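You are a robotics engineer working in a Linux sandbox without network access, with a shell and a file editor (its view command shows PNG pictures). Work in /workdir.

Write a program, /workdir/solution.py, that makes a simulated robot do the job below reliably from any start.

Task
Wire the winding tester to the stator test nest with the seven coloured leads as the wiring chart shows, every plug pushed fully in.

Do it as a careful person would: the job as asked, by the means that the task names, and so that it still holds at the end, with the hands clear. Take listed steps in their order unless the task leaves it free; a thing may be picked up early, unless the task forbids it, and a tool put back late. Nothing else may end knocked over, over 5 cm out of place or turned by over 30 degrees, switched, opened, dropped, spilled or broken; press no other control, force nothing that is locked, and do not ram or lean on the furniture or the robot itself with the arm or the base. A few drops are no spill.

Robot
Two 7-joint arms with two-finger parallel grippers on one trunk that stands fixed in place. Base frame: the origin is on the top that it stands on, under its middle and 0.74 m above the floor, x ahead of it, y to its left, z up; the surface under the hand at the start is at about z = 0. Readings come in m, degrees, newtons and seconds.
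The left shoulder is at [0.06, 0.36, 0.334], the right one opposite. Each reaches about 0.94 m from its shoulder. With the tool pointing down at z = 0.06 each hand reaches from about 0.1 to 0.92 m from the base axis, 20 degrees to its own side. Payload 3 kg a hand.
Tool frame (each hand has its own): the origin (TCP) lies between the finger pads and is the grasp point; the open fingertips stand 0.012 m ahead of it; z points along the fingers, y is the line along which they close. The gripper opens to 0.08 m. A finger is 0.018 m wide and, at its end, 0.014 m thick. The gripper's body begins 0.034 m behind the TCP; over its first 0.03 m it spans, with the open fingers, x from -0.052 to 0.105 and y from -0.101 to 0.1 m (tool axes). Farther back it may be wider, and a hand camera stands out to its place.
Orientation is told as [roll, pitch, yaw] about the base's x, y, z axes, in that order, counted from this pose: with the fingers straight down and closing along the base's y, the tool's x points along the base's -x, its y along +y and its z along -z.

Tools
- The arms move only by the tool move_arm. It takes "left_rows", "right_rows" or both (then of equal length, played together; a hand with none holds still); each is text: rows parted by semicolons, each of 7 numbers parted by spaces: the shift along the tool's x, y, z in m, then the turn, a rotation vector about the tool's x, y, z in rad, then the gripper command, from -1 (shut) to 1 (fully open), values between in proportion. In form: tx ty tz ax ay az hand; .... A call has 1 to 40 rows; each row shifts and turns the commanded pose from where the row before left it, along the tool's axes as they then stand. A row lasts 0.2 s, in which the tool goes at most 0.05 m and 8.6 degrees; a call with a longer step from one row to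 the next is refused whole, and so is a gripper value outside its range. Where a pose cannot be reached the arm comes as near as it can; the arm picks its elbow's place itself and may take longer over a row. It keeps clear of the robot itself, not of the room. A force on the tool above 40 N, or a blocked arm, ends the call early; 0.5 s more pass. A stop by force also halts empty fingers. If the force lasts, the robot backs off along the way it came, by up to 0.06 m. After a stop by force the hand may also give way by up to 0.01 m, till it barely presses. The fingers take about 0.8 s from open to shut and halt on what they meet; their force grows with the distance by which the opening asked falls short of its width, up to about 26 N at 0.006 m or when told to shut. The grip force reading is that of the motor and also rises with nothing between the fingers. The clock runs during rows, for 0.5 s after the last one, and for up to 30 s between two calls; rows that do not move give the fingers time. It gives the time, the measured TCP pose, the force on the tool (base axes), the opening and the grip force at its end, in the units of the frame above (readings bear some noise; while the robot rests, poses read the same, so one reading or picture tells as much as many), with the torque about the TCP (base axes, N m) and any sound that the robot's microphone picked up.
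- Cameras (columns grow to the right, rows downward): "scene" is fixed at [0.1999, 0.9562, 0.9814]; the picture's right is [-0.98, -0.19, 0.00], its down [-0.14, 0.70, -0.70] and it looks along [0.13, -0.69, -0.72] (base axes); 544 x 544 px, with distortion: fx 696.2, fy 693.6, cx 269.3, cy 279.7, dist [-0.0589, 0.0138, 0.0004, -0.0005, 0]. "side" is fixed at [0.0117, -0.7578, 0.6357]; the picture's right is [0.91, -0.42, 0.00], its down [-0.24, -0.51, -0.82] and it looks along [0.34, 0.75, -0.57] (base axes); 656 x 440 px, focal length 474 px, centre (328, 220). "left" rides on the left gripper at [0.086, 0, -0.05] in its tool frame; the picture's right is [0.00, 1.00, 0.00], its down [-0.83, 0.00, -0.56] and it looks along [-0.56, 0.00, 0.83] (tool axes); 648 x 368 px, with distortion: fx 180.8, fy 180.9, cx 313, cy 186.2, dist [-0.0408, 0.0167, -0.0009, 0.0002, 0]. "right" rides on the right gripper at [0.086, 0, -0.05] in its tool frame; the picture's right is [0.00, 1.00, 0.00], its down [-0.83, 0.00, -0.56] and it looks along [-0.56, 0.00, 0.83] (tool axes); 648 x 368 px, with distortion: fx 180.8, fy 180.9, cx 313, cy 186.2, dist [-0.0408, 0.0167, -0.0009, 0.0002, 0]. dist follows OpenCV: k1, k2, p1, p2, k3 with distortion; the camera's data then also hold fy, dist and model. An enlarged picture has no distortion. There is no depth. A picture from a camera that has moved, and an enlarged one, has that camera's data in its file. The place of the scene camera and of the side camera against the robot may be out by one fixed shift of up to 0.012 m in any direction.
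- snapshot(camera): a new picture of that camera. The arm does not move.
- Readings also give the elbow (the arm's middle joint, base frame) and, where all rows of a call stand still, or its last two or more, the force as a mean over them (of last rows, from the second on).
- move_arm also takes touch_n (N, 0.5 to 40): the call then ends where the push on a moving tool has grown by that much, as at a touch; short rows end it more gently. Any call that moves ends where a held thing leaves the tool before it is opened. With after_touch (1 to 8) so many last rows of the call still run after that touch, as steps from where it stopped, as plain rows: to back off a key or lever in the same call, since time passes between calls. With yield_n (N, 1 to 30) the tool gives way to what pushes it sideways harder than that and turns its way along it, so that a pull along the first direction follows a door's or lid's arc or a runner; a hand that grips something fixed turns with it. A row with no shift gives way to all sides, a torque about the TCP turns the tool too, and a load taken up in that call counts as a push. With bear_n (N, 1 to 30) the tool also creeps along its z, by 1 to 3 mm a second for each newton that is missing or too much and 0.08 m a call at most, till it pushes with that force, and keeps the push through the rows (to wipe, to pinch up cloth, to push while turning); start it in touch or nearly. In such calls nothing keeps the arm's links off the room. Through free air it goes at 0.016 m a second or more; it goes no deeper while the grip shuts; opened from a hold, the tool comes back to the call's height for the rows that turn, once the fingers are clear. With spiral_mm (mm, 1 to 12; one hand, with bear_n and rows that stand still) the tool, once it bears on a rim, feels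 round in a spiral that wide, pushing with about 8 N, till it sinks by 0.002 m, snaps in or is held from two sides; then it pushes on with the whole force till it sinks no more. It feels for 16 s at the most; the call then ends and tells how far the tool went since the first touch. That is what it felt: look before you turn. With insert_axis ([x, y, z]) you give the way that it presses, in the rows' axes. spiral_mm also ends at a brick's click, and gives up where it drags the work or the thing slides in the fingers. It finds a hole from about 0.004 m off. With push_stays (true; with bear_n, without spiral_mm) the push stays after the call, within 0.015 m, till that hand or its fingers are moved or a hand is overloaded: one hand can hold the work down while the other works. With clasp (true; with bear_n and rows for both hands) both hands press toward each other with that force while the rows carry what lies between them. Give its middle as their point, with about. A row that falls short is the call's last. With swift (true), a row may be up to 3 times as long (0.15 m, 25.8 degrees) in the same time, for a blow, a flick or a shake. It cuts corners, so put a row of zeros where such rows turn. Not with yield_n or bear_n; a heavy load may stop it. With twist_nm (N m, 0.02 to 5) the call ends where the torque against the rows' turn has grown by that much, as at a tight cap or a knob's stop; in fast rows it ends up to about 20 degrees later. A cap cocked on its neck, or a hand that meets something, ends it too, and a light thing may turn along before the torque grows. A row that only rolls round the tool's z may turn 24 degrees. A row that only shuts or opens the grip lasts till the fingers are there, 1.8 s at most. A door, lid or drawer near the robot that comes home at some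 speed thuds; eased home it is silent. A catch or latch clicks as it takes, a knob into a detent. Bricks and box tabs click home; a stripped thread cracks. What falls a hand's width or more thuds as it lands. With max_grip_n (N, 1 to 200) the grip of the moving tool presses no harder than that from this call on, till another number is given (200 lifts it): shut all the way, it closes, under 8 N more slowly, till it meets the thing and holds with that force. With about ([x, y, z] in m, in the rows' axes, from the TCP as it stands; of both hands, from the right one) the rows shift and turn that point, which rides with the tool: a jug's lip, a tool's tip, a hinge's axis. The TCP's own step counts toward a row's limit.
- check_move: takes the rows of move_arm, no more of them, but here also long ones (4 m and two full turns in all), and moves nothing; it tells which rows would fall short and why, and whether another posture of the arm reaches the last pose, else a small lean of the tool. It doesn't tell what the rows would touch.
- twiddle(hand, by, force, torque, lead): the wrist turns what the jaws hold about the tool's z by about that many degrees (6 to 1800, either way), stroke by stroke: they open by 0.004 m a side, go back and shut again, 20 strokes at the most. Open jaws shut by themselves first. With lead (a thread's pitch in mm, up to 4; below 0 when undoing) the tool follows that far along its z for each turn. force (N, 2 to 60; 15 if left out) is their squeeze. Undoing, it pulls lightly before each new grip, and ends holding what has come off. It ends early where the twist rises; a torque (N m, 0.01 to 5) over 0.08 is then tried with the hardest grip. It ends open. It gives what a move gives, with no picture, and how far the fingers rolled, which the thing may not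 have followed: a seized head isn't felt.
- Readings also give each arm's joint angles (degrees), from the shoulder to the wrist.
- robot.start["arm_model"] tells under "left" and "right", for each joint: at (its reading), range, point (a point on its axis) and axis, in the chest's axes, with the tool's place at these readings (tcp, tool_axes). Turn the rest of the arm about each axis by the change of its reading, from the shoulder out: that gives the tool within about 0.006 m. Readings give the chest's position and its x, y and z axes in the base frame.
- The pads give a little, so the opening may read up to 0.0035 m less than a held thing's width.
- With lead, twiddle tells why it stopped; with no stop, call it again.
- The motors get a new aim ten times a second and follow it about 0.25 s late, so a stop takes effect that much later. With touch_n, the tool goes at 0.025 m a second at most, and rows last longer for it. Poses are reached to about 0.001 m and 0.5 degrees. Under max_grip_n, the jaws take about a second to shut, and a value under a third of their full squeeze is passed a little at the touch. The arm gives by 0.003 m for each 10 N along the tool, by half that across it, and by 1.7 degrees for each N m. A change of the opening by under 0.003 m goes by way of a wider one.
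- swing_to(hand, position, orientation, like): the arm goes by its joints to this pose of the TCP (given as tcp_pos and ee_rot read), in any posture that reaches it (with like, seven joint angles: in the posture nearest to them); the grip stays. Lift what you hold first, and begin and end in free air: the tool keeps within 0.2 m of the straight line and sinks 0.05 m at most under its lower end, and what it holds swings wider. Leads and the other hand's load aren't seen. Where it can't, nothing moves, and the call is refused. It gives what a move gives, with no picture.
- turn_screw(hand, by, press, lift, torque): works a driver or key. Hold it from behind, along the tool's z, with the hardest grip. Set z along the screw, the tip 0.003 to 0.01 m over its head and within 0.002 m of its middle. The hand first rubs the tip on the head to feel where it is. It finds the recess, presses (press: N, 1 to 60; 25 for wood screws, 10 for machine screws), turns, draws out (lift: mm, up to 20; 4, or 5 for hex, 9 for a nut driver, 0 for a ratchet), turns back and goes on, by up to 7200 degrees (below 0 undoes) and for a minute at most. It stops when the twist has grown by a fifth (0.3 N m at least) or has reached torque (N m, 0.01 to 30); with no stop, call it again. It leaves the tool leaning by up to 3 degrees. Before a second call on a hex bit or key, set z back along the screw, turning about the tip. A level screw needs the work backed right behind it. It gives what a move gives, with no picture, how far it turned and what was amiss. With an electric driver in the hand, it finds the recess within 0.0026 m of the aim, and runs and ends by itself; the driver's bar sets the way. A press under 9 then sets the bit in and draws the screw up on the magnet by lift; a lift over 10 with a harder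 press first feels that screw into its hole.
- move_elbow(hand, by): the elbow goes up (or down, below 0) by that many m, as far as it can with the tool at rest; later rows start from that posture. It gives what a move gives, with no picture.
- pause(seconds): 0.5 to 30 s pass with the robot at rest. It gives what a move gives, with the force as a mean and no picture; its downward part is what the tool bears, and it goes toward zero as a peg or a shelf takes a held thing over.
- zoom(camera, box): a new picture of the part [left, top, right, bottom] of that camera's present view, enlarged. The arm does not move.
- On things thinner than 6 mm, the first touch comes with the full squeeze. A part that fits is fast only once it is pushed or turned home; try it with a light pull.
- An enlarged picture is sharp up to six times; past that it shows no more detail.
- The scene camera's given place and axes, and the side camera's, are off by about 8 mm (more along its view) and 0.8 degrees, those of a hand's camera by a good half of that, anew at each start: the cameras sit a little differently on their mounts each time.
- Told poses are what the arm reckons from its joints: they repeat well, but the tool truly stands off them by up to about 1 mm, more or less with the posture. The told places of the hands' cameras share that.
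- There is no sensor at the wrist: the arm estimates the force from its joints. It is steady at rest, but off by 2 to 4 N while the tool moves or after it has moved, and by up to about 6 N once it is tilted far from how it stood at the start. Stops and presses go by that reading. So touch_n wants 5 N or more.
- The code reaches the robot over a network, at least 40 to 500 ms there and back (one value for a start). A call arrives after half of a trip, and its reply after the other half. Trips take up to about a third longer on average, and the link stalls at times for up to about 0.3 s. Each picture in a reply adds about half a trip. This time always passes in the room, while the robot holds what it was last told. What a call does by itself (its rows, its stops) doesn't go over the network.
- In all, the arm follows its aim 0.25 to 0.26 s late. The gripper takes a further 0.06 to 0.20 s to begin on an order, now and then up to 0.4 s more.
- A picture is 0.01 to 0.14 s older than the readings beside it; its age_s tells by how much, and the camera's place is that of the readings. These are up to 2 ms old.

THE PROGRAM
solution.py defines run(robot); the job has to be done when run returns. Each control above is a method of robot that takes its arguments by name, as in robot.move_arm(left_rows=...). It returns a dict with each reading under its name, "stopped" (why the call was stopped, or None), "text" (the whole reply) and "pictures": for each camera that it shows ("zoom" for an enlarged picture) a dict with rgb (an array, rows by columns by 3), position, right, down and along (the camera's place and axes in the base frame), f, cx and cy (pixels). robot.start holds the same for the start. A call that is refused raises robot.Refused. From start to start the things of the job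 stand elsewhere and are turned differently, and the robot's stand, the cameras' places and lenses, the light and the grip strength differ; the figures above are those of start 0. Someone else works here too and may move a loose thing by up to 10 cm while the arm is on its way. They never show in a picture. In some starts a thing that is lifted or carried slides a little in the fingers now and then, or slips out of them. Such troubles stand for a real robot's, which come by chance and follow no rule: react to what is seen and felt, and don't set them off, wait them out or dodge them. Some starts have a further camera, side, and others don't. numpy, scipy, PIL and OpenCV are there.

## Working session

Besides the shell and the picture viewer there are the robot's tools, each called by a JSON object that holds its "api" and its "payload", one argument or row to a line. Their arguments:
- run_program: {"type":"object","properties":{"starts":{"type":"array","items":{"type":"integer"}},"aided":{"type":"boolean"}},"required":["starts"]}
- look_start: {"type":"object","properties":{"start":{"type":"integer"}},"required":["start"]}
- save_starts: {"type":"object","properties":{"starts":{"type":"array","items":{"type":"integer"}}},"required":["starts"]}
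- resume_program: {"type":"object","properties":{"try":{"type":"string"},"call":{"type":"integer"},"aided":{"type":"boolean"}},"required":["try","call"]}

Start 0 reads:
time_s: 0.0
left_tcp_pos: [0.5311, 0.1761, 0.3249]
left_ee_rot: [-0.1, -0.1, -0.1]
left_ft_force: [0.0, 0.0, 0.0]
left_ft_torque: [0.0, 0.0, 0.0]
left_width: 0.08
left_finger_force: 0.0
left_joint angles: [16.1, -6.7, 5.1, 127.5, 0.7, 59.1, 20.7]
left_elbow: [0.101, 0.3411, 0.657]
right_tcp_pos: [0.5357, -0.3509, 0.2978]
right_ee_rot: [0.0, 0.0, 0.0]
right_ft_force: [0.0, 0.0, 0.0]
right_ft_torque: [0.0, 0.0, 0.0]
right_width: 0.08
right_finger_force: 0.0
right_joint angles: [0.1, -9.9, 1.0, 135.2, 0.2, 54.7, 0.9]
right_elbow: [0.087, -0.3589, 0.66]
chest position: [0.0002, -0.0, 0.3338]
chest axes: [[1.0, 0.0, 0.0], [0.0, 1.0, 0.0], [0.0, 0.0, 1.0]]
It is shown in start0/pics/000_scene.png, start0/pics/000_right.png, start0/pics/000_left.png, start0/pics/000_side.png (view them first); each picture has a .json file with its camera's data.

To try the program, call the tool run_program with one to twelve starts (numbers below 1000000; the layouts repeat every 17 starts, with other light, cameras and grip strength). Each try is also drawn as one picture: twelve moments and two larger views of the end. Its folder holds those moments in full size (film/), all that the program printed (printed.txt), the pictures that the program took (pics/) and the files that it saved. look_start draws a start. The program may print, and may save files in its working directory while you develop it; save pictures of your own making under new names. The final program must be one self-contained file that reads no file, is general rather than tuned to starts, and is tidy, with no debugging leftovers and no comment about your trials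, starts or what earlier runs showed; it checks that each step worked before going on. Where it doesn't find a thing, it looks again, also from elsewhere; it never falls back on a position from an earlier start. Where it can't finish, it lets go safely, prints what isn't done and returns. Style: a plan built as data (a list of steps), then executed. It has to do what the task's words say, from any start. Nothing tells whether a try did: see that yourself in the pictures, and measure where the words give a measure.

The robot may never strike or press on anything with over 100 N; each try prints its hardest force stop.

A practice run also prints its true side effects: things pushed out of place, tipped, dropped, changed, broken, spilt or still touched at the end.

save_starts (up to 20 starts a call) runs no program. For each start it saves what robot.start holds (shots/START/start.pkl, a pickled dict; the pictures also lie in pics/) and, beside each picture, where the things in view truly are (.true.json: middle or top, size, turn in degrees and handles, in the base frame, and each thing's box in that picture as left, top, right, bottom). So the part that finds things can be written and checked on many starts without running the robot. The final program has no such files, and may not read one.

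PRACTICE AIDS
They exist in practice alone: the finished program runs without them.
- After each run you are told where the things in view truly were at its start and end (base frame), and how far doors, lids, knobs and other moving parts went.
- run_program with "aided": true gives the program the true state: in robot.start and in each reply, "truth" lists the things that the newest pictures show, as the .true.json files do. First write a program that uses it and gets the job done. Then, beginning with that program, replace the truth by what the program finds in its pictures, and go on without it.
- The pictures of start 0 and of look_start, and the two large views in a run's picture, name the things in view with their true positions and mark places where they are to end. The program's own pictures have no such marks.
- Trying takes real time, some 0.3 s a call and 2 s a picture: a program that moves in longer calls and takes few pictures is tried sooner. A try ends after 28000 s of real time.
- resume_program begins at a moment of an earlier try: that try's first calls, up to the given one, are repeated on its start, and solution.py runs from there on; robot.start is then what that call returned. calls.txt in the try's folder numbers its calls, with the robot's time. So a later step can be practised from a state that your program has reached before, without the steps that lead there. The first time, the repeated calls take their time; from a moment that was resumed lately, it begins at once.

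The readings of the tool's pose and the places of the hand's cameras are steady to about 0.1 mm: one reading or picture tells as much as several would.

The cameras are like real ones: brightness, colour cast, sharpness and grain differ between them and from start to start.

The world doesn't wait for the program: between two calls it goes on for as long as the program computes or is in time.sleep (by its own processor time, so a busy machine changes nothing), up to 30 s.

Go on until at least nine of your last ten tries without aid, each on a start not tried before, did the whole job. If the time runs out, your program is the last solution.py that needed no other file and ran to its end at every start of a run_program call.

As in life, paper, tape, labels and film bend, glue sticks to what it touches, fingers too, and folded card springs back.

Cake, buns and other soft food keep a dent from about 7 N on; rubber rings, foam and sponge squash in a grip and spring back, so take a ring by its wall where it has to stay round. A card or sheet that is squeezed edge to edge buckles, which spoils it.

```bash
cd /workdir; ls -laR . | head -50; for f in start0/pics/*.json; do echo $f; cat $f; echo; done; nproc; python3 -V
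```

```text
.:
total 16
drwxr-xr-x  4 agent agent 4096 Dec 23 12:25 .
drwxr-xr-x 22 root  root  4096 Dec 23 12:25 ..
drwxr-xr-x  2 agent agent 4096 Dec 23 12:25 pics
drwxr-xr-x  3 agent agent 4096 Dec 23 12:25 start0

./pics:
total 8
drwxr-xr-x 2 agent agent 4096 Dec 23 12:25 .
drwxr-xr-x 4 agent agent 4096 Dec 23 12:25 ..

./start0:
total 12
drwxr-xr-x 3 agent agent 4096 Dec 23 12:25 .
drwxr-xr-x 4 agent agent 4096 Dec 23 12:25 ..
drwxr-xr-x 2 agent agent 4096 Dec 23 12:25 pics

./start0/pics:
total 1504
drwxr-xr-x 2 agent agent   4096 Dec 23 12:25 .
drwxr-xr-x 3 agent agent   4096 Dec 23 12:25 ..
-rw-r--r-- 1 agent agent    276 Jan  1  1970 000_left.json
-rw-r--r-- 1 agent agent 270428 Jan  1  1970 000_left.png
-rw-r--r-- 1 agent agent    275 Jan  1  1970 000_right.json
-rw-r--r-- 1 agent agent 329662 Jan  1  1970 000_right.png
-rw-r--r-- 1 agent agent    277 Jan  1  1970 000_scene.json
-rw-r--r-- 1 agent agent 438484 Jan  1  1970 000_scene.png
-rw-r--r-- 1 agent agent    197 Jan  1  1970 000_side.json
-rw-r--r-- 1 agent agent 465434 Jan  1  1970 000_side.png
start0/pics/000_left.json
{"position": [0.4444, 0.1761, 0.3761], "right": [0.0014, 1.0, -0.0006], "down": [0.8258, -0.0008, 0.5641], "along": [0.5641, -0.0013, -0.8258], "f": 180.8, "cx": 313.0, "cy": 186.2, "fy": 180.9, "dist": [-0.0408, 0.0167, -0.0009, 0.0002, 0], "model": "radial", "age_s": 0.025}
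start0/pics/000_right.json
{"position": [0.4502, -0.3502, 0.3479], "right": [-0.0001, 1.0, 0.001], "down": [0.8266, -0.0005, 0.5629], "along": [0.5629, 0.0008, -0.8266], "f": 180.8, "cx": 313.0, "cy": 186.2, "fy": 180.9, "dist": [-0.0408, 0.0167, -0.0009, 0.0002, 0], "model": "radial", "age_s": 0.026}
start0/pics/000_scene.json
{"position": [0.1999, 0.9562, 0.9814], "right": [-0.9816, -0.191, 0.0], "down": [-0.1367, 0.7026, -0.6983], "along": [0.1334, -0.6854, -0.7158], "f": 696.2, "cx": 269.3, "cy": 279.7, "fy": 693.6, "dist": [-0.0589, 0.0138, 0.0004, -0.0005, 0], "model": "radial", "age_s": 0.066}
start0/pics/000_side.json
{"position": [0.0117, -0.7578, 0.6357], "right": [0.9089, -0.417, 0.0], "down": [-0.2358, -0.5139, -0.8248], "along": [0.344, 0.7497, -0.5654], "f": 474.3, "cx": 328.0, "cy": 220.0, "age_s": 0.091}
2
Python 3.13.15
```

View /workdir/start0/pics/000_scene.png

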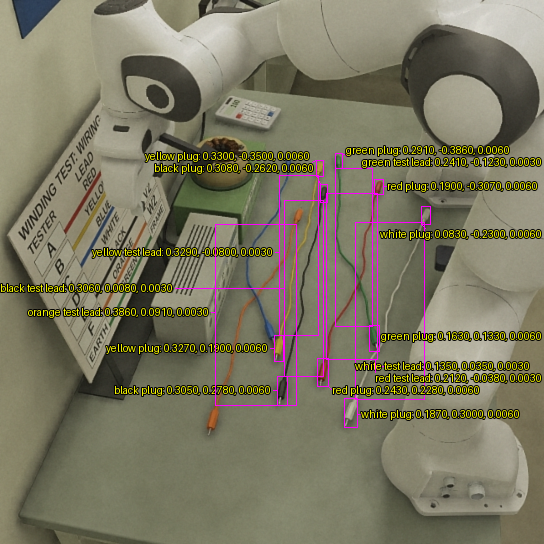

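View /workdir/start0/pics/000_right.png

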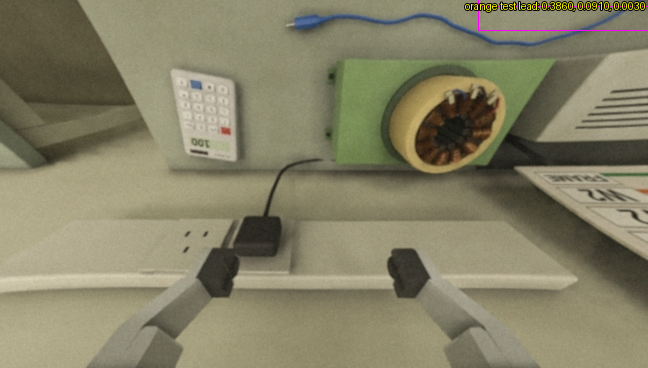

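View /workdir/start0/pics/000_left.png

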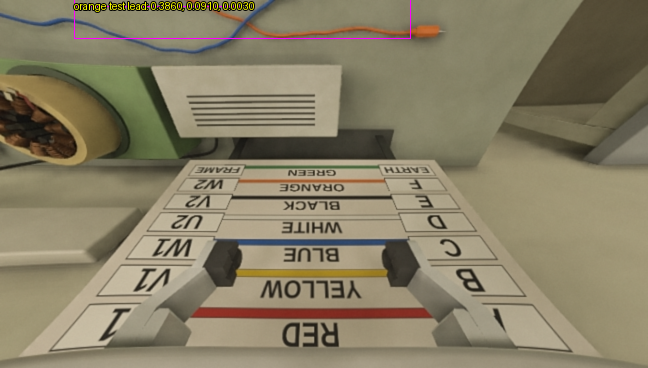

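View /workdir/start0/pics/000_side.png

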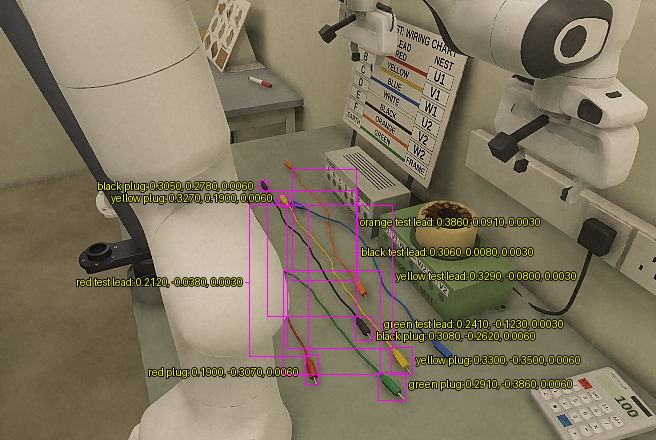

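{"api": "save_starts", "payload": {
  "starts": [0,1,2,3,4,5,6,7,8,9,10,11,12,13,14,15,16]
}}

```text
shots/0: start.pkl, pics/000_scene.true.json, pics/000_right.true.json, pics/000_left.true.json, pics/000_side.true.json
shots/1: start.pkl, pics/000_scene.true.json, pics/000_right.true.json, pics/000_left.true.json, pics/000_side.true.json
shots/2: start.pkl, pics/000_scene.true.json, pics/000_right.true.json, pics/000_left.true.json, pics/000_side.true.json
shots/3: start.pkl, pics/000_scene.true.json, pics/000_right.true.json, pics/000_left.true.json, pics/000_side.true.json
shots/4: start.pkl, pics/000_scene.true.json, pics/000_right.true.json, pics/000_left.true.json, pics/000_side.true.json
shots/5: start.pkl, pics/000_scene.true.json, pics/000_right.true.json, pics/000_left.true.json, pics/000_side.true.json
shots/6: start.pkl, pics/000_scene.true.json, pics/000_right.true.json, pics/000_left.true.json, pics/000_side.true.json
shots/7: start.pkl, pics/000_scene.true.json, pics/000_right.true.json, pics/000_left.true.json, pics/000_side.true.json
shots/8: start.pkl, pics/000_scene.true.json, pics/000_right.true.json, pics/000_left.true.json, pics/000_side.true.json
shots/9: start.pkl, pics/000_scene.true.json, pics/000_right.true.json, pics/000_left.true.json, pics/000_side.true.json
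shots/10: start.pkl, pics/000_scene.true.json, pics/000_right.true.json, pics/000_left.true.json, pics/000_side.true.json
shots/11: start.pkl, pics/000_scene.true.json, pics/000_right.true.json, pics/000_left.true.json, pics/000_side.true.json
shots/12: start.pkl, pics/000_scene.true.json, pics/000_right.true.json, pics/000_left.true.json, pics/000_side.true.json
shots/13: start.pkl, pics/000_scene.true.json, pics/000_right.true.json, pics/000_left.true.json, pics/000_side.true.json
shots/14: start.pkl, pics/000_scene.true.json, pics/000_right.true.json, pics/000_left.true.json, pics/000_side.true.json
shots/15: start.pkl, pics/000_scene.true.json, pics/000_right.true.json, pics/000_left.true.json, pics/000_side.true.json
shots/16: start.pkl, pics/000_scene.true.json, pics/000_right.true.json, pics/000_left.true.json, pics/000_side.true.json
```

```bash
cd /workdir; ls shots/0 shots/0/pics; cat shots/0/pics/000_scene.true.json; echo; cat shots/0/pics/000_left.true.json; python3 -c "
import pickle
d=pickle.load(open('shots/0/start.pkl','rb'))
for k,v in d.items():
    if k=='pictures':
        for c,p in v.items(): print(c,{a:(b.shape if a=='rgb' else b) for a,b in p.items()})
    else: print(k,v)
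"; pip list 2>/dev/null; free -g
```

```text
shots/0:
pics
start.pkl

shots/0/pics:
000_left.json
000_left.png
000_left.true.json
000_right.json
000_right.png
000_right.true.json
000_scene.json
000_scene.png
000_scene.true.json
000_side.json
000_side.png
000_side.true.json
{"time_s": 0.0, "things": [{"name": "white test lead", "centre": [0.135, 0.035, 0.003], "corners": [[0.182, 0.273, 0.006], [0.182, 0.273, 0.006], [0.088, -0.204, 0.006], [0.088, -0.204, 0.006]], "top_z": 0.006, "box": [355, 222, 424, 399]}, {"name": "white plug", "centre": [0.187, 0.3, 0.006], "size": [0.013, 0.013, 0.058], "yaw": 160.0, "tilt": 90, "foot_top_z": [0.0, 0.013], "box": [344, 398, 357, 427]}, {"name": "white plug", "centre": [0.083, -0.23, 0.006], "size": [0.013, 0.013, 0.058], "yaw": 108.0, "tilt": 90, "foot_top_z": [0.0, 0.013], "box": [421, 206, 430, 224]}, {"name": "red test lead", "centre": [0.212, -0.038, 0.003], "corners": [[0.241, 0.201, 0.007], [0.241, 0.201, 0.007], [0.194, -0.28, 0.007], [0.194, -0.28, 0.007]], "top_z": 0.007, "box": [326, 193, 377, 359]}, {"name": "red plug", "centre": [0.243, 0.228, 0.006], "size": [0.013, 0.013, 0.058], "yaw": -159.0, "tilt": 90, "foot_top_z": [0.0, 0.013], "box": [317, 358, 328, 386]}, {"name": "red plug", "centre": [0.19, -0.307, 0.006], "size": [0.013, 0.013, 0.058], "yaw": -21.0, "tilt": 90, "foot_top_z": [0.0, 0.013], "box": [374, 179, 383, 194]}, {"name": "green test lead", "centre": [0.241, -0.123, 0.003], "corners": [[0.286, -0.359, 0.006], [0.17, 0.107, 0.006], [0.17, 0.107, 0.006], [0.286, -0.359, 0.006]], "top_z": 0.006, "box": [335, 168, 372, 326]}, {"name": "green plug", "centre": [0.163, 0.133, 0.006], "size": [0.013, 0.013, 0.058], "yaw": -156.0, "tilt": 90, "foot_top_z": [0.0, 0.013], "box": [369, 325, 379, 351]}, {"name": "green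 plug", "centre": [0.291, -0.386, 0.006], "size": [0.013, 0.013, 0.058], "yaw": 18.0, "tilt": 90, "foot_top_z": [0.0, 0.013], "box": [335, 153, 342, 168]}, {"name": "black test lead", "centre": [0.306, 0.008, 0.003], "corners": [[0.308, -0.235, 0.006], [0.305, 0.251, 0.006], [0.305, 0.251, 0.006], [0.308, -0.235, 0.006]], "top_z": 0.006, "box": [284, 200, 323, 376]}, {"name": "black plug", "centre": [0.305, 0.278, 0.006], "size": [0.013, 0.013, 0.058], "yaw": 173.0, "tilt": 90, "foot_top_z": [0.0, 0.013], "box": [277, 376, 287, 405]}, {"name": "black plug", "centre": [0.308, -0.262, 0.006], "size": [0.013, 0.013, 0.058], "yaw": 84.0, "tilt": 90, "foot_top_z": [0.0, 0.013], "box": [320, 184, 327, 202]}, {"name": "yellow test lead", "centre": [0.329, -0.08, 0.003], "corners": [[0.33, -0.323, 0.006], [0.328, 0.163, 0.006], [0.328, 0.163, 0.006], [0.33, -0.323, 0.006]], "top_z": 0.006, "box": [279, 175, 318, 335]}, {"name": "yellow plug", "centre": [0.327, 0.19, 0.006], "size": [0.013, 0.013, 0.058], "yaw": 8.0, "tilt": 90, "foot_top_z": [0.0, 0.013], "box": [274, 335, 283, 361]}, {"name": "yellow plug", "centre": [0.33, -0.35, 0.006], "size": [0.013, 0.013, 0.058], "yaw": 166.0, "tilt": 90, "foot_top_z": [0.0, 0.013], "box": [316, 160, 323, 176]}, {"name": "orange test lead", "centre": [0.386, 0.091, 0.003], "corners": [[0.404, 0.331, 0.006], [0.404, 0.331, 0.006], [0.353, -0.148, 0.006], [0.353, -0.148, 0.006]], "top_z": 0.006, "box": [215, 224, 296, 405]}]}
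{"time_s": 0.0, "things": [{"name": "white test lead", "centre": [0.135, 0.035, 0.003], "corners": [[0.182, 0.273, 0.006], [0.182, 0.273, 0.006], [0.088, -0.204, 0.006], [0.088, -0.204, 0.006]], "top_z": 0.006}, {"name": "white plug", "centre": [0.187, 0.3, 0.006], "size": [0.013, 0.013, 0.058], "yaw": 160.0, "tilt": 90, "foot_top_z": [0.0, 0.013]}, {"name": "white plug", "centre": [0.083, -0.23, 0.006], "size": [0.013, 0.013, 0.058], "yaw": 108.0, "tilt": 90, "foot_top_z": [0.0, 0.013]}, {"name": "red test lead", "centre": [0.212, -0.038, 0.003], "corners": [[0.241, 0.201, 0.007], [0.241, 0.201, 0.007], [0.194, -0.28, 0.007], [0.194, -0.28, 0.007]], "top_z": 0.007}, {"name": "red plug", "centre": [0.243, 0.228, 0.006], "size": [0.013, 0.013, 0.058], "yaw": -159.0, "tilt": 90, "foot_top_z": [0.0, 0.013]}, {"name": "red plug", "centre": [0.19, -0.307, 0.006], "size": [0.013, 0.013, 0.058], "yaw": -21.0, "tilt": 90, "foot_top_z": [0.0, 0.013]}, {"name": "green test lead", "centre": [0.241, -0.123, 0.003], "corners": [[0.286, -0.359, 0.006], [0.17, 0.107, 0.006], [0.17, 0.107, 0.006], [0.286, -0.359, 0.006]], "top_z": 0.006}, {"name": "green plug", "centre": [0.163, 0.133, 0.006], "size": [0.013, 0.013, 0.058], "yaw": -156.0, "tilt": 90, "foot_top_z": [0.0, 0.013]}, {"name": "green plug", "centre": [0.291, -0.386, 0.006], "size": [0.013, 0.013, 0.058], "yaw": 18.0, "tilt": 90, "foot_top_z": [0.0, 0.013]}, {"name": "black test lead", "centre": [0.306, 0.008, 0.003], "corners": [[0.308, -0.235, 0.006], [0.305, 0.251, 0.006], [0.305, 0.251, 0.006], [0.308, -0.235, 0.006]], "top_z": 0.006}, {"name": "black plug", "centre": [0.305, 0.278, 0.006], "size": [0.013, 0.013, 0.058], "yaw": 173.0, "tilt": 90, "foot_top_z": [0.0, 0.013]}, {"name": "black plug", "centre": [0.308, -0.262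, 0.006], "size": [0.013, 0.013, 0.058], "yaw": 84.0, "tilt": 90, "foot_top_z": [0.0, 0.013]}, {"name": "yellow test lead", "centre": [0.329, -0.08, 0.003], "corners": [[0.33, -0.323, 0.006], [0.328, 0.163, 0.006], [0.328, 0.163, 0.006], [0.33, -0.323, 0.006]], "top_z": 0.006}, {"name": "yellow plug", "centre": [0.327, 0.19, 0.006], "size": [0.013, 0.013, 0.058], "yaw": 8.0, "tilt": 90, "foot_top_z": [0.0, 0.013]}, {"name": "yellow plug", "centre": [0.33, -0.35, 0.006], "size": [0.013, 0.013, 0.058], "yaw": 166.0, "tilt": 90, "foot_top_z": [0.0, 0.013]}, {"name": "orange test lead", "centre": [0.386, 0.091, 0.003], "corners": [[0.404, 0.331, 0.006], [0.404, 0.331, 0.006], [0.353, -0.148, 0.006], [0.353, -0.148, 0.006]], "top_z": 0.006, "box": [74, -28, 410, 38]}]}stopped None
text time_s: 0.0
left_tcp_pos: [0.5311, 0.1761, 0.3249]
left_ee_rot: [-0.1, -0.1, -0.1]
left_ft_force: [0.0, 0.0, 0.0]
left_ft_torque: [0.0, 0.0, 0.0]
left_width: 0.08
left_finger_force: 0.0
left_joint angles: [16.1, -6.7, 5.1, 127.5, 0.7, 59.1, 20.7]
left_elbow: [0.101, 0.3411, 0.657]
right_tcp_pos: [0.5357, -0.3509, 0.2978]
right_ee_rot: [0.0, 0.0, 0.0]
right_ft_force: [0.0, 0.0, 0.0]
right_ft_torque: [0.0, 0.0, 0.0]
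right_width: 0.08
right_finger_force: 0.0
right_joint angles: [0.1, -9.9, 1.0, 135.2, 0.2, 54.7, 0.9]
right_elbow: [0.087, -0.3589, 0.66]
chest position: [0.0002, -0.0, 0.3338]
chest axes: [[1.0, 0.0, 0.0], [0.0, 1.0, 0.0], [0.0, 0.0, 1.0]]
time_s 0.0
left_tcp_pos [0.5311, 0.1761, 0.3249]
left_ee_rot [-0.1, -0.1, -0.1]
left_ft_force [0.0, 0.0, 0.0]
left_ft_torque [0.0, 0.0, 0.0]
left_width 0.08
left_finger_force 0.0
left_joint angles [16.1, -6.7, 5.1, 127.5, 0.7, 59.1, 20.7]
left_elbow [0.101, 0.3411, 0.657]
right_tcp_pos [0.5357, -0.3509, 0.2978]
right_ee_rot [0.0, 0.0, 0.0]
right_ft_force [0.0, 0.0, 0.0]
right_ft_torque [0.0, 0.0, 0.0]
right_width 0.08
right_finger_force 0.0
right_joint angles [0.1, -9.9, 1.0, 135.2, 0.2, 54.7, 0.9]
right_elbow [0.087, -0.3589, 0.66]
chest position [0.0002, -0.0, 0.3338]
chest axes [[1.0, 0.0, 0.0], [0.0, 1.0, 0.0], [0.0, 0.0, 1.0]]
scene {'position': array([0.1999, 0.9562, 0.9814]), 'right': array([-0.9816, -0.191 ,  0.    ]), 'down': array([-0.1367,  0.7026, -0.6983]), 'along': array([ 0.1334, -0.6854, -0.7158]), 'f': 696.2, 'cx': 269.3, 'cy': 279.7, 'fy': 693.6, 'dist': array([-0.0589,  0.0138,  0.0004, -0.0005,  0.    ]), 'model': 'radial', 'age_s': 0.066, 'rgb': (544, 544, 3)}
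right {'position': array([ 0.4502, -0.3502,  0.3479]), 'right': array([-1.e-04,  1.e+00,  1.e-03]), 'down': array([ 8.266e-01, -5.000e-04,  5.629e-01]), 'along': array([ 5.629e-01,  8.000e-04, -8.266e-01]), 'f': 180.8, 'cx': 313.0, 'cy': 186.2, 'fy': 180.9, 'dist': array([-0.0408,  0.0167, -0.0009,  0.0002,  0.    ]), 'model': 'radial', 'age_s': 0.026, 'rgb': (368, 648, 3)}
left {'position': array([0.4444, 0.1761, 0.3761]), 'right': array([ 1.4e-03,  1.0e+00, -6.0e-04]), 'down': array([ 8.258e-01, -8.000e-04,  5.641e-01]), 'along': array([ 0.5641, -0.0013, -0.8258]), 'f': 180.8, 'cx': 313.0, 'cy': 186.2, 'fy': 180.9, 'dist': array([-0.0408,  0.0167, -0.0009,  0.0002,  0.    ]), 'model': 'radial', 'age_s': 0.025, 'rgb': (368, 648, 3)}
side {'position': array([ 0.0117, -0.7578,  0.6357]), 'right': array([ 0.9089, -0.417 ,  0.    ]), 'down': array([-0.2358, -0.5139, -0.8248]), 'along': array([ 0.344 ,  0.7497, -0.5654]), 'f': 474.3, 'cx': 328.0, 'cy': 220.0, 'age_s': 0.091, 'rgb': (440, 656, 3)}
arm_model {'left': {'at': [16.09, -6.71, 5.08, 127.46, 0.75, 59.13, 20.68], 'range': [[-164.0, 164.0], [-99.0, 99.0], [-164.0, 164.0], [6.0, 174.0], [-164.0, 164.0], [-33.0, 179.0], [-209.0, 119.0]], 'point': [[0.06, 0.36, 0.0], [0.06, 0.36, 0.0], [0.0245, 0.3702, 0.3139], [0.1009, 0.3406, 0.3235], [0.4485, 0.2076, 0.1979], [0.4485, 0.2076, 0.1979], [0.5309, 0.1763, 0.091]], 'axis': [[0.0, 0.0, -1.0], [0.2772, 0.9608, 0.0], [0.1122, -0.0324, -0.9932], [0.3606, 0.9327, 0.0103], [-0.8033, 0.3049, 0.5117], [0.3544, 0.9351, -0.0009], [-0.0012, 0.0014, 1.0]], 'slides': [False, False, False, False, False, False, False], 'tcp': [0.531, 0.1761, -0.009], 'tool_axes': [[-1.0, 0.0013, -0.0012], [0.0013, 1.0, -0.0014], [0.0012, -0.0014, -1.0]]}, 'right': {'at': [0.07, -9.93, 1.01, 135.23, 0.21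, 54.71, 0.92], 'range': [[-164.0, 164.0], [-99.0, 99.0], [-164.0, 164.0], [6.0, 174.0], [-164.0, 164.0], [-33.0, 179.0], [-209.0, 119.0]], 'point': [[0.06, -0.36, 0.0], [0.06, -0.36, 0.0], [0.0055, -0.3601, 0.3113], [0.0868, -0.3585, 0.3255], [0.4478, -0.3523, 0.1709], [0.4478, -0.3523, 0.1709], [0.5357, -0.3508, 0.0639]], 'axis': [[0.0, 0.0, 1.0], [-0.0012, 1.0, 0.0], [-0.1724, -0.0002, 0.985], [-0.0186, 0.9998, -0.0031], [0.816, 0.0134, -0.5779], [-0.0164, 0.9999, 0.0], [-0.0003, 0.0, -1.0]], 'slides': [False, False, False, False, False, False, False], 'tcp': [0.5357, -0.3508, -0.0361], 'tool_axes': [[-1.0, -0.0004, 0.0003], [-0.0004, 1.0, 0.0], [-0.0003, 0.0, -1.0]]}}
               total        used        free      shared  buff/cache   available
Mem:               3           0           3           0           0           3
Swap:              0           0           0
```

View /workdir/pics/m_scene0.png

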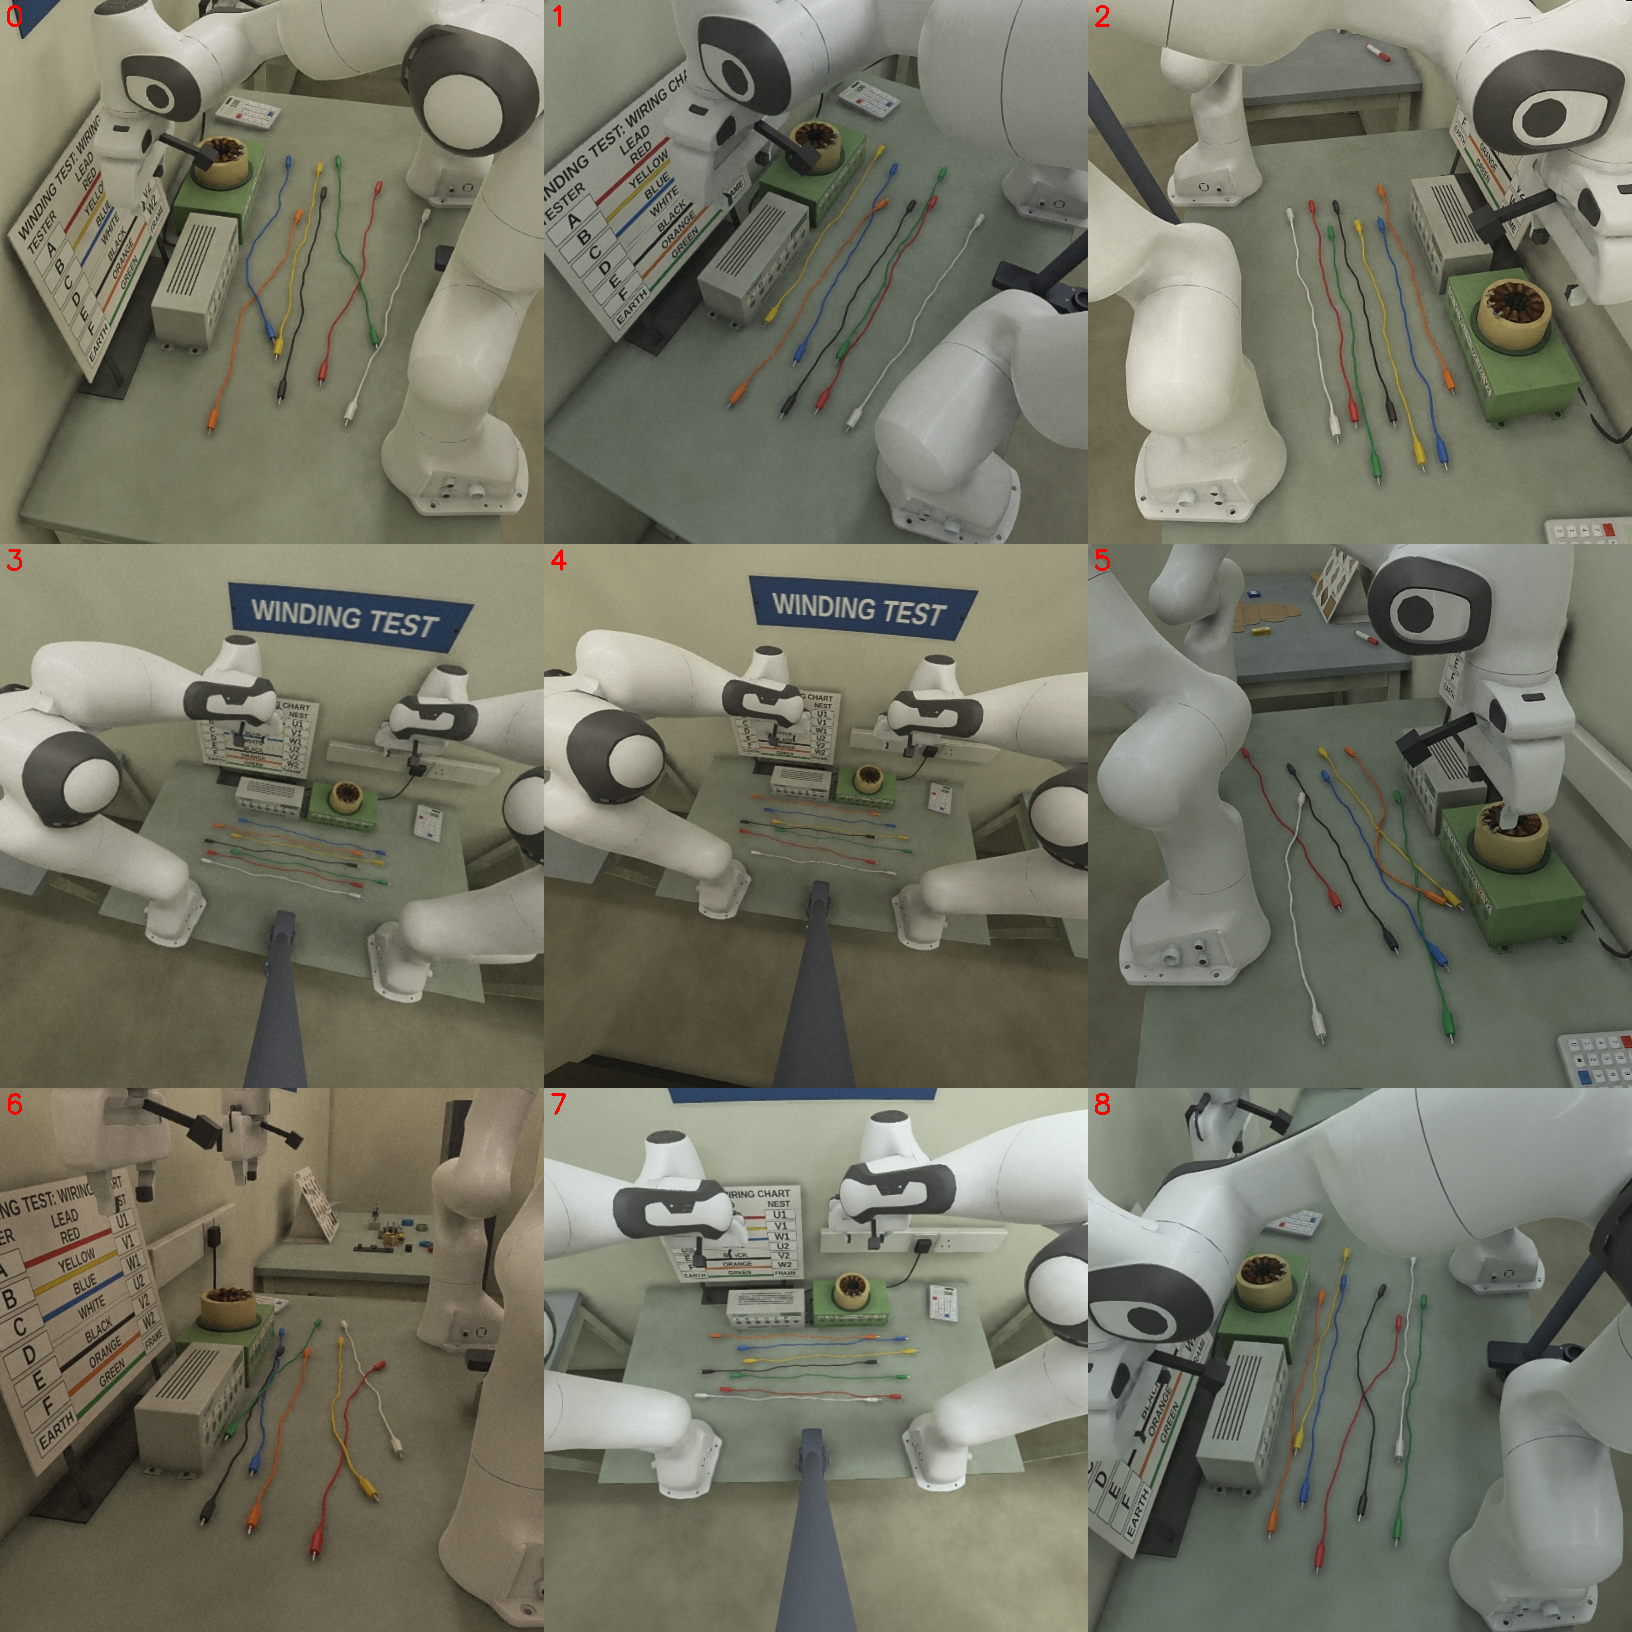

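View /workdir/pics/m_scene1.png

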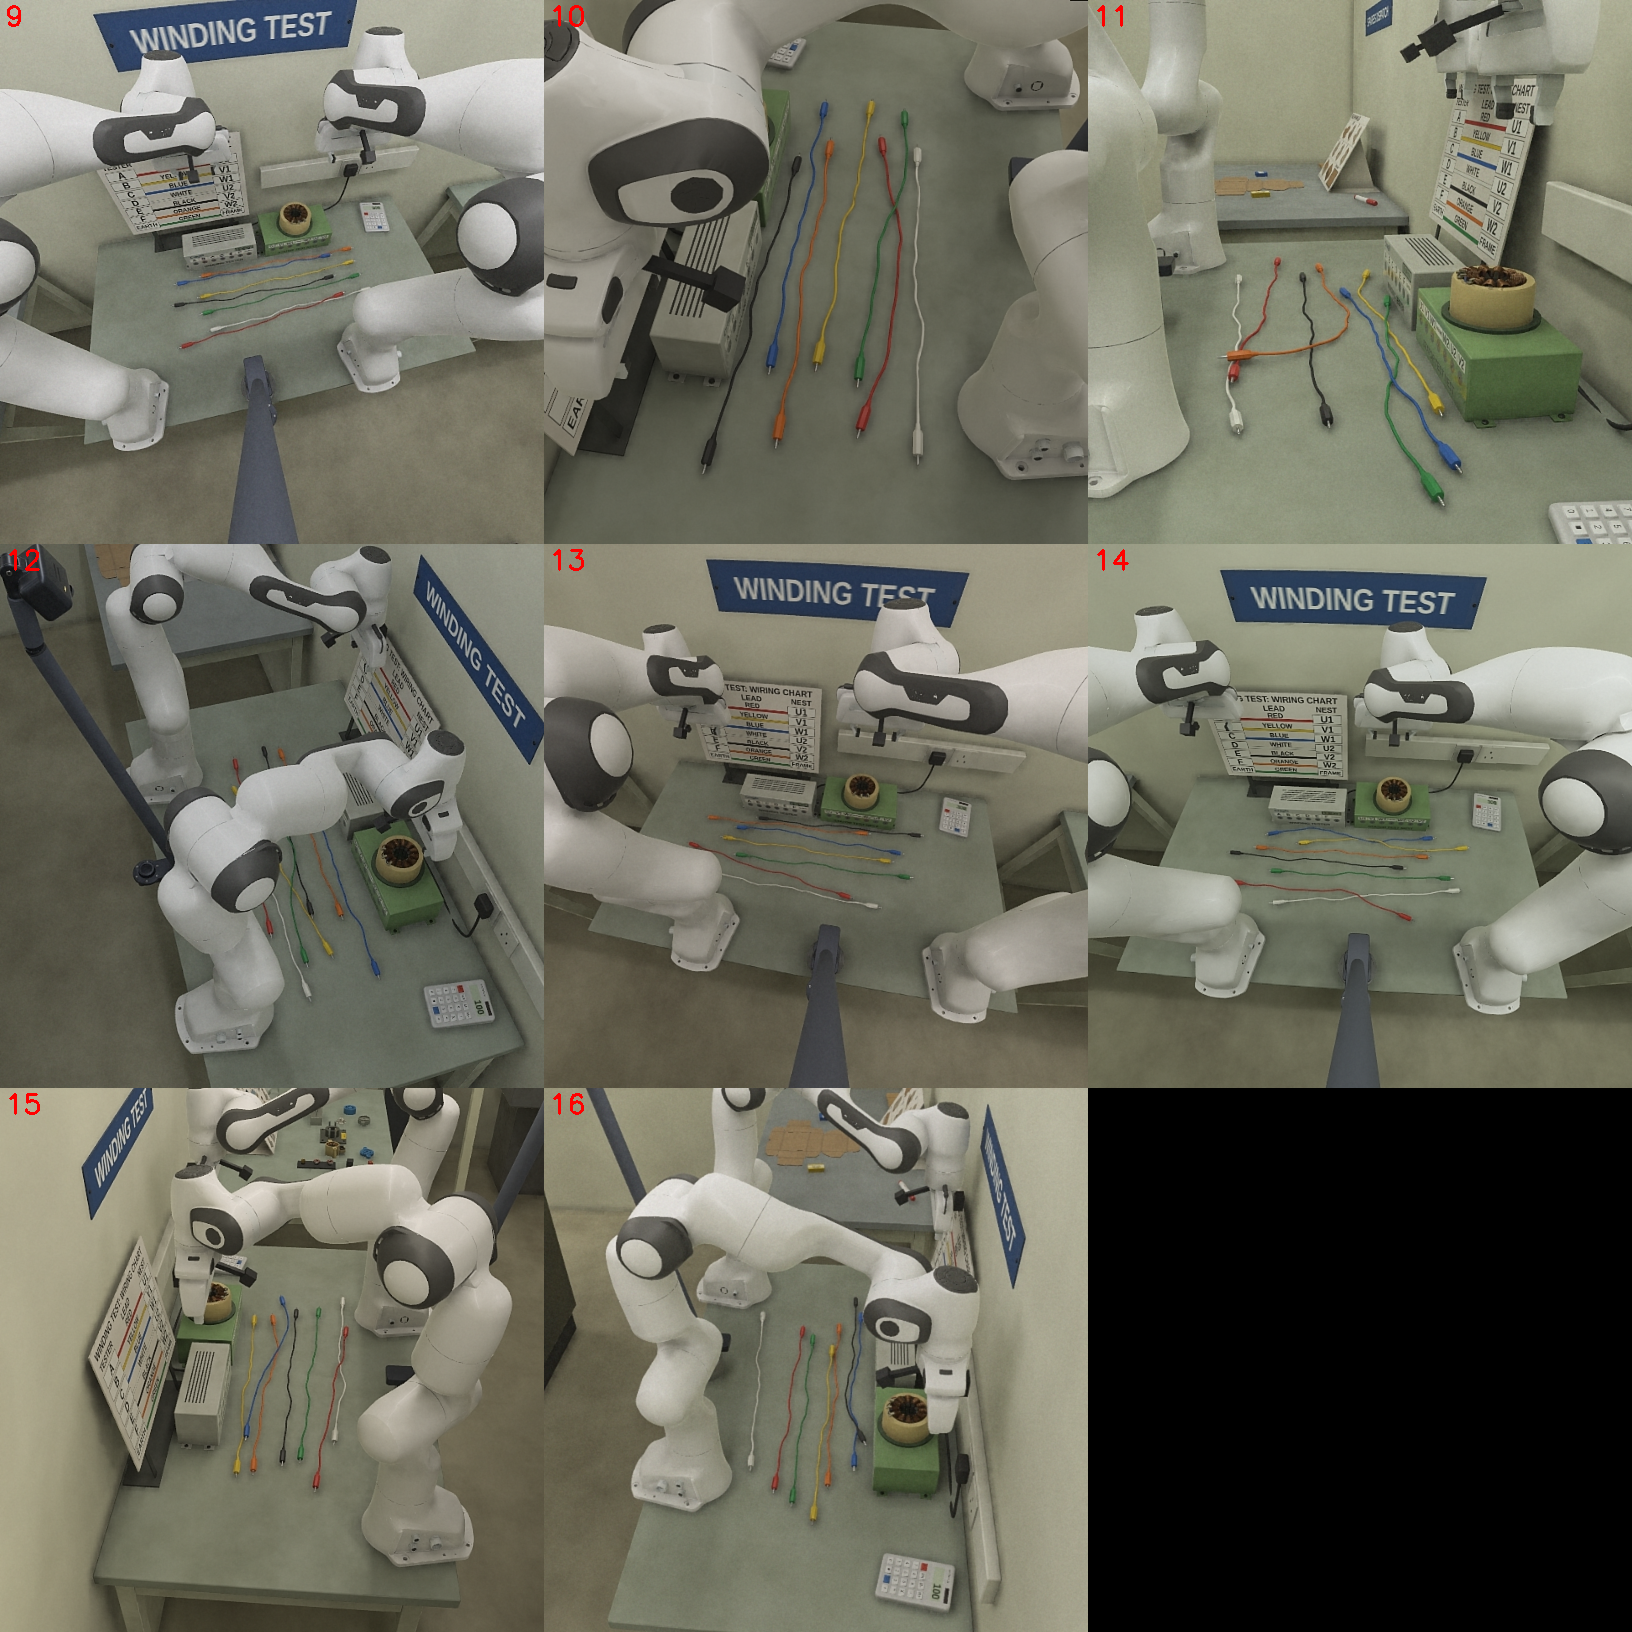

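View /workdir/pics/m_side0.png

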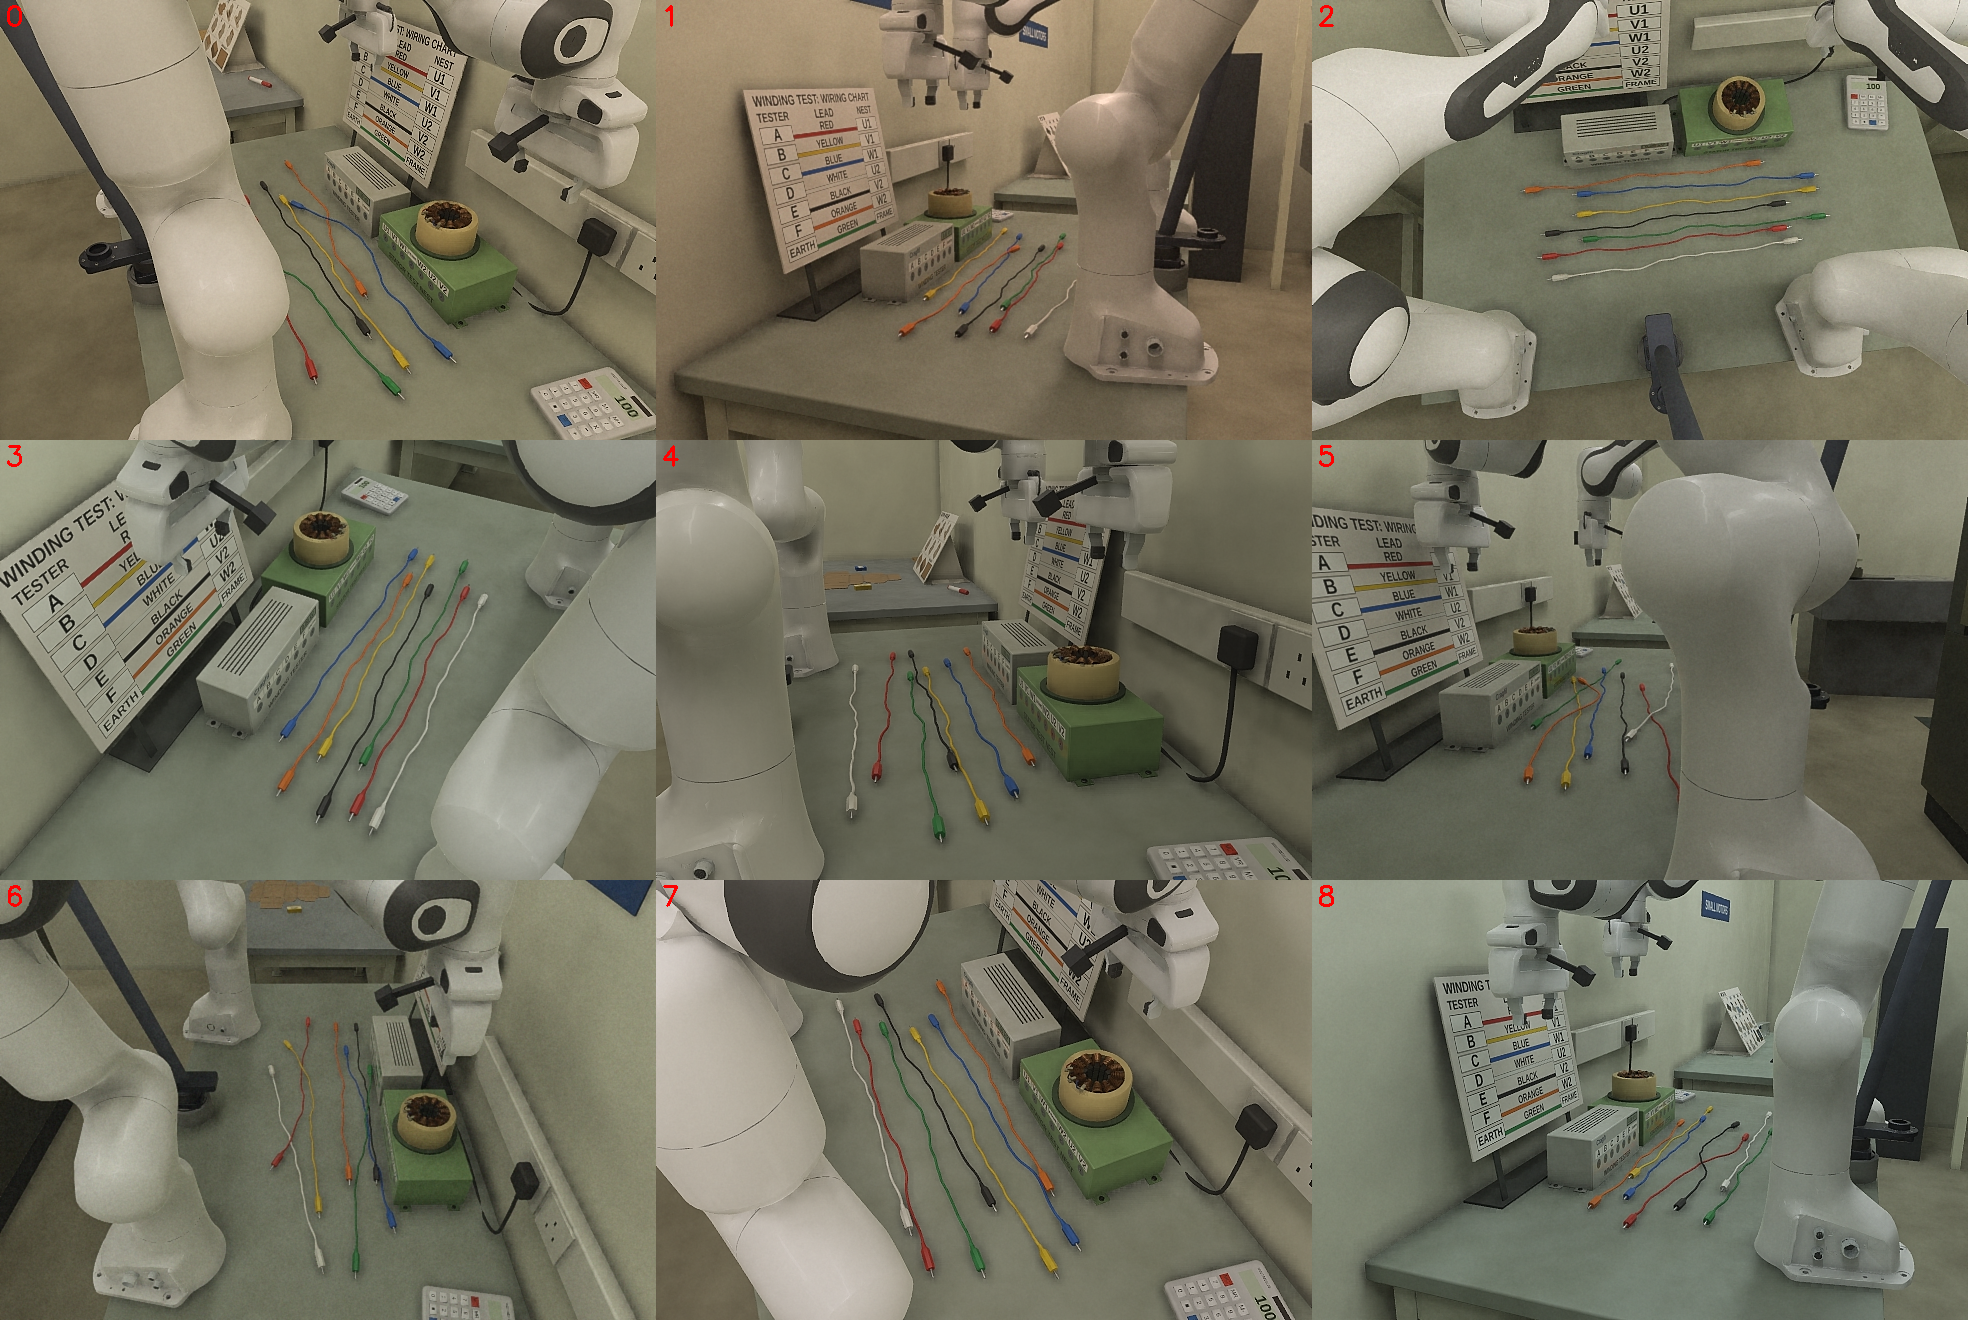

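```bash
cd /workdir; mkdir -p dev; cat > dev/base.py <<'EOF'
import numpy as np, cv2, pickle
from scipy.spatial.transform import Rotation as Rot
R0 = np.diag([-1.0, 1.0, -1.0])
def rpy(r, p, y):
    return Rot.from_euler('xyz', [r, p, y], degrees=True).as_matrix() @ R0
class Arm:
    def __init__(s, robot, side):
        s.robot, s.side = robot, side
        s.take(robot.start); s.p, s.R = s.mp.copy(), s.mR.copy(); s.g = 1.0
    def take(s, r):
        s.r = r
        s.mp = np.array(r[s.side + '_tcp_pos'], float); s.mR = rpy(*r[s.side + '_ee_rot'])
    def rows(s, p, R, g=None, step=0.045, ang=8.0):
        if g is not None: s.g = g
        p = np.array(p, float)
        rv = Rot.from_matrix(s.R.T @ R).as_rotvec()
        n = max(1, int(np.ceil(max(np.linalg.norm(p - s.p) / step, np.degrees(np.linalg.norm(rv)) / ang))))
        d = (p - s.p) / n; out = []
        for i in range(n):
            t = s.R.T @ d
            out.append(' '.join('%.6f' % v for v in [*t, *(rv / n), s.g]))
            s.R = s.R @ Rot.from_rotvec(rv / n).as_matrix()
        s.p = p
        return out
    def go(s, p, R, g=None, step=0.045, ang=8.0, **kw):
        rows = s.rows(p, R, g, step, ang)
        for i in range(0, len(rows), 40):
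            r = s.robot.move_arm(**{s.side + '_rows': ';'.join(rows[i:i + 40])}, **kw)
        s.take(r)
        print(s.side, 'go', np.round(p, 4), '->', s.mp, r[s.side + '_ee_rot'], r['stopped'], r[s.side + '_ft_force'], r[s.side + '_width'], r[s.side + '_joint angles'], list(r.get('pictures', {})))
        return r
EOF
cat dev/base.py > solution.py; cat >> solution.py <<'EOF'
def run(robot):
    L, R = Arm(robot, 'left'), Arm(robot, 'right')
    r = L.go([0.36, 0.15, 0.30], rpy(0, 0, 0))
    print(r['text'])
    r = R.go([0.36, -0.2, 0.30], rpy(0, 0, 0))
    robot.snapshot(camera='left'); robot.snapshot(camera='right')
    r = L.go([0.40, 0.08, 0.08], rpy(0, -15, 0))
    robot.snapshot(camera='left')
    r = robot.zoom(camera='left', box=[200, 170, 424, 298]); print(r['text']); print({k: (v.shape if k == 'rgb' else v) for k, v in r['pictures']['zoom'].items()})
    r = robot.zoom(camera='left', box=[260, 200, 368, 262]); print({k: (v.shape if k == 'rgb' else v) for k, v in r['pictures']['zoom'].items()})
    r = robot.zoom(camera='left', box=[260, 200, 368, 308]); print({k: (v.shape if k == 'rgb' else v) for k, v in r['pictures']['zoom'].items()})
    r = L.go([0.36, 0.25, 0.30], rpy(0, 0, 0))
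    r = R.go([0.40, -0.15, 0.08], rpy(0, -15, 0))
    robot.snapshot(camera='right')
    r = robot.zoom(camera='right', box=[200, 170, 424, 298])
    r = R.go([0.30, -0.30, 0.10], rpy(0, 20, 0))
    robot.snapshot(camera='right')
    r = robot.zoom(camera='right', box=[200, 70, 424, 198])
    robot.zoom(camera='side', box=[330, 10, 480, 200])
EOF
```

```text
(no output)
```

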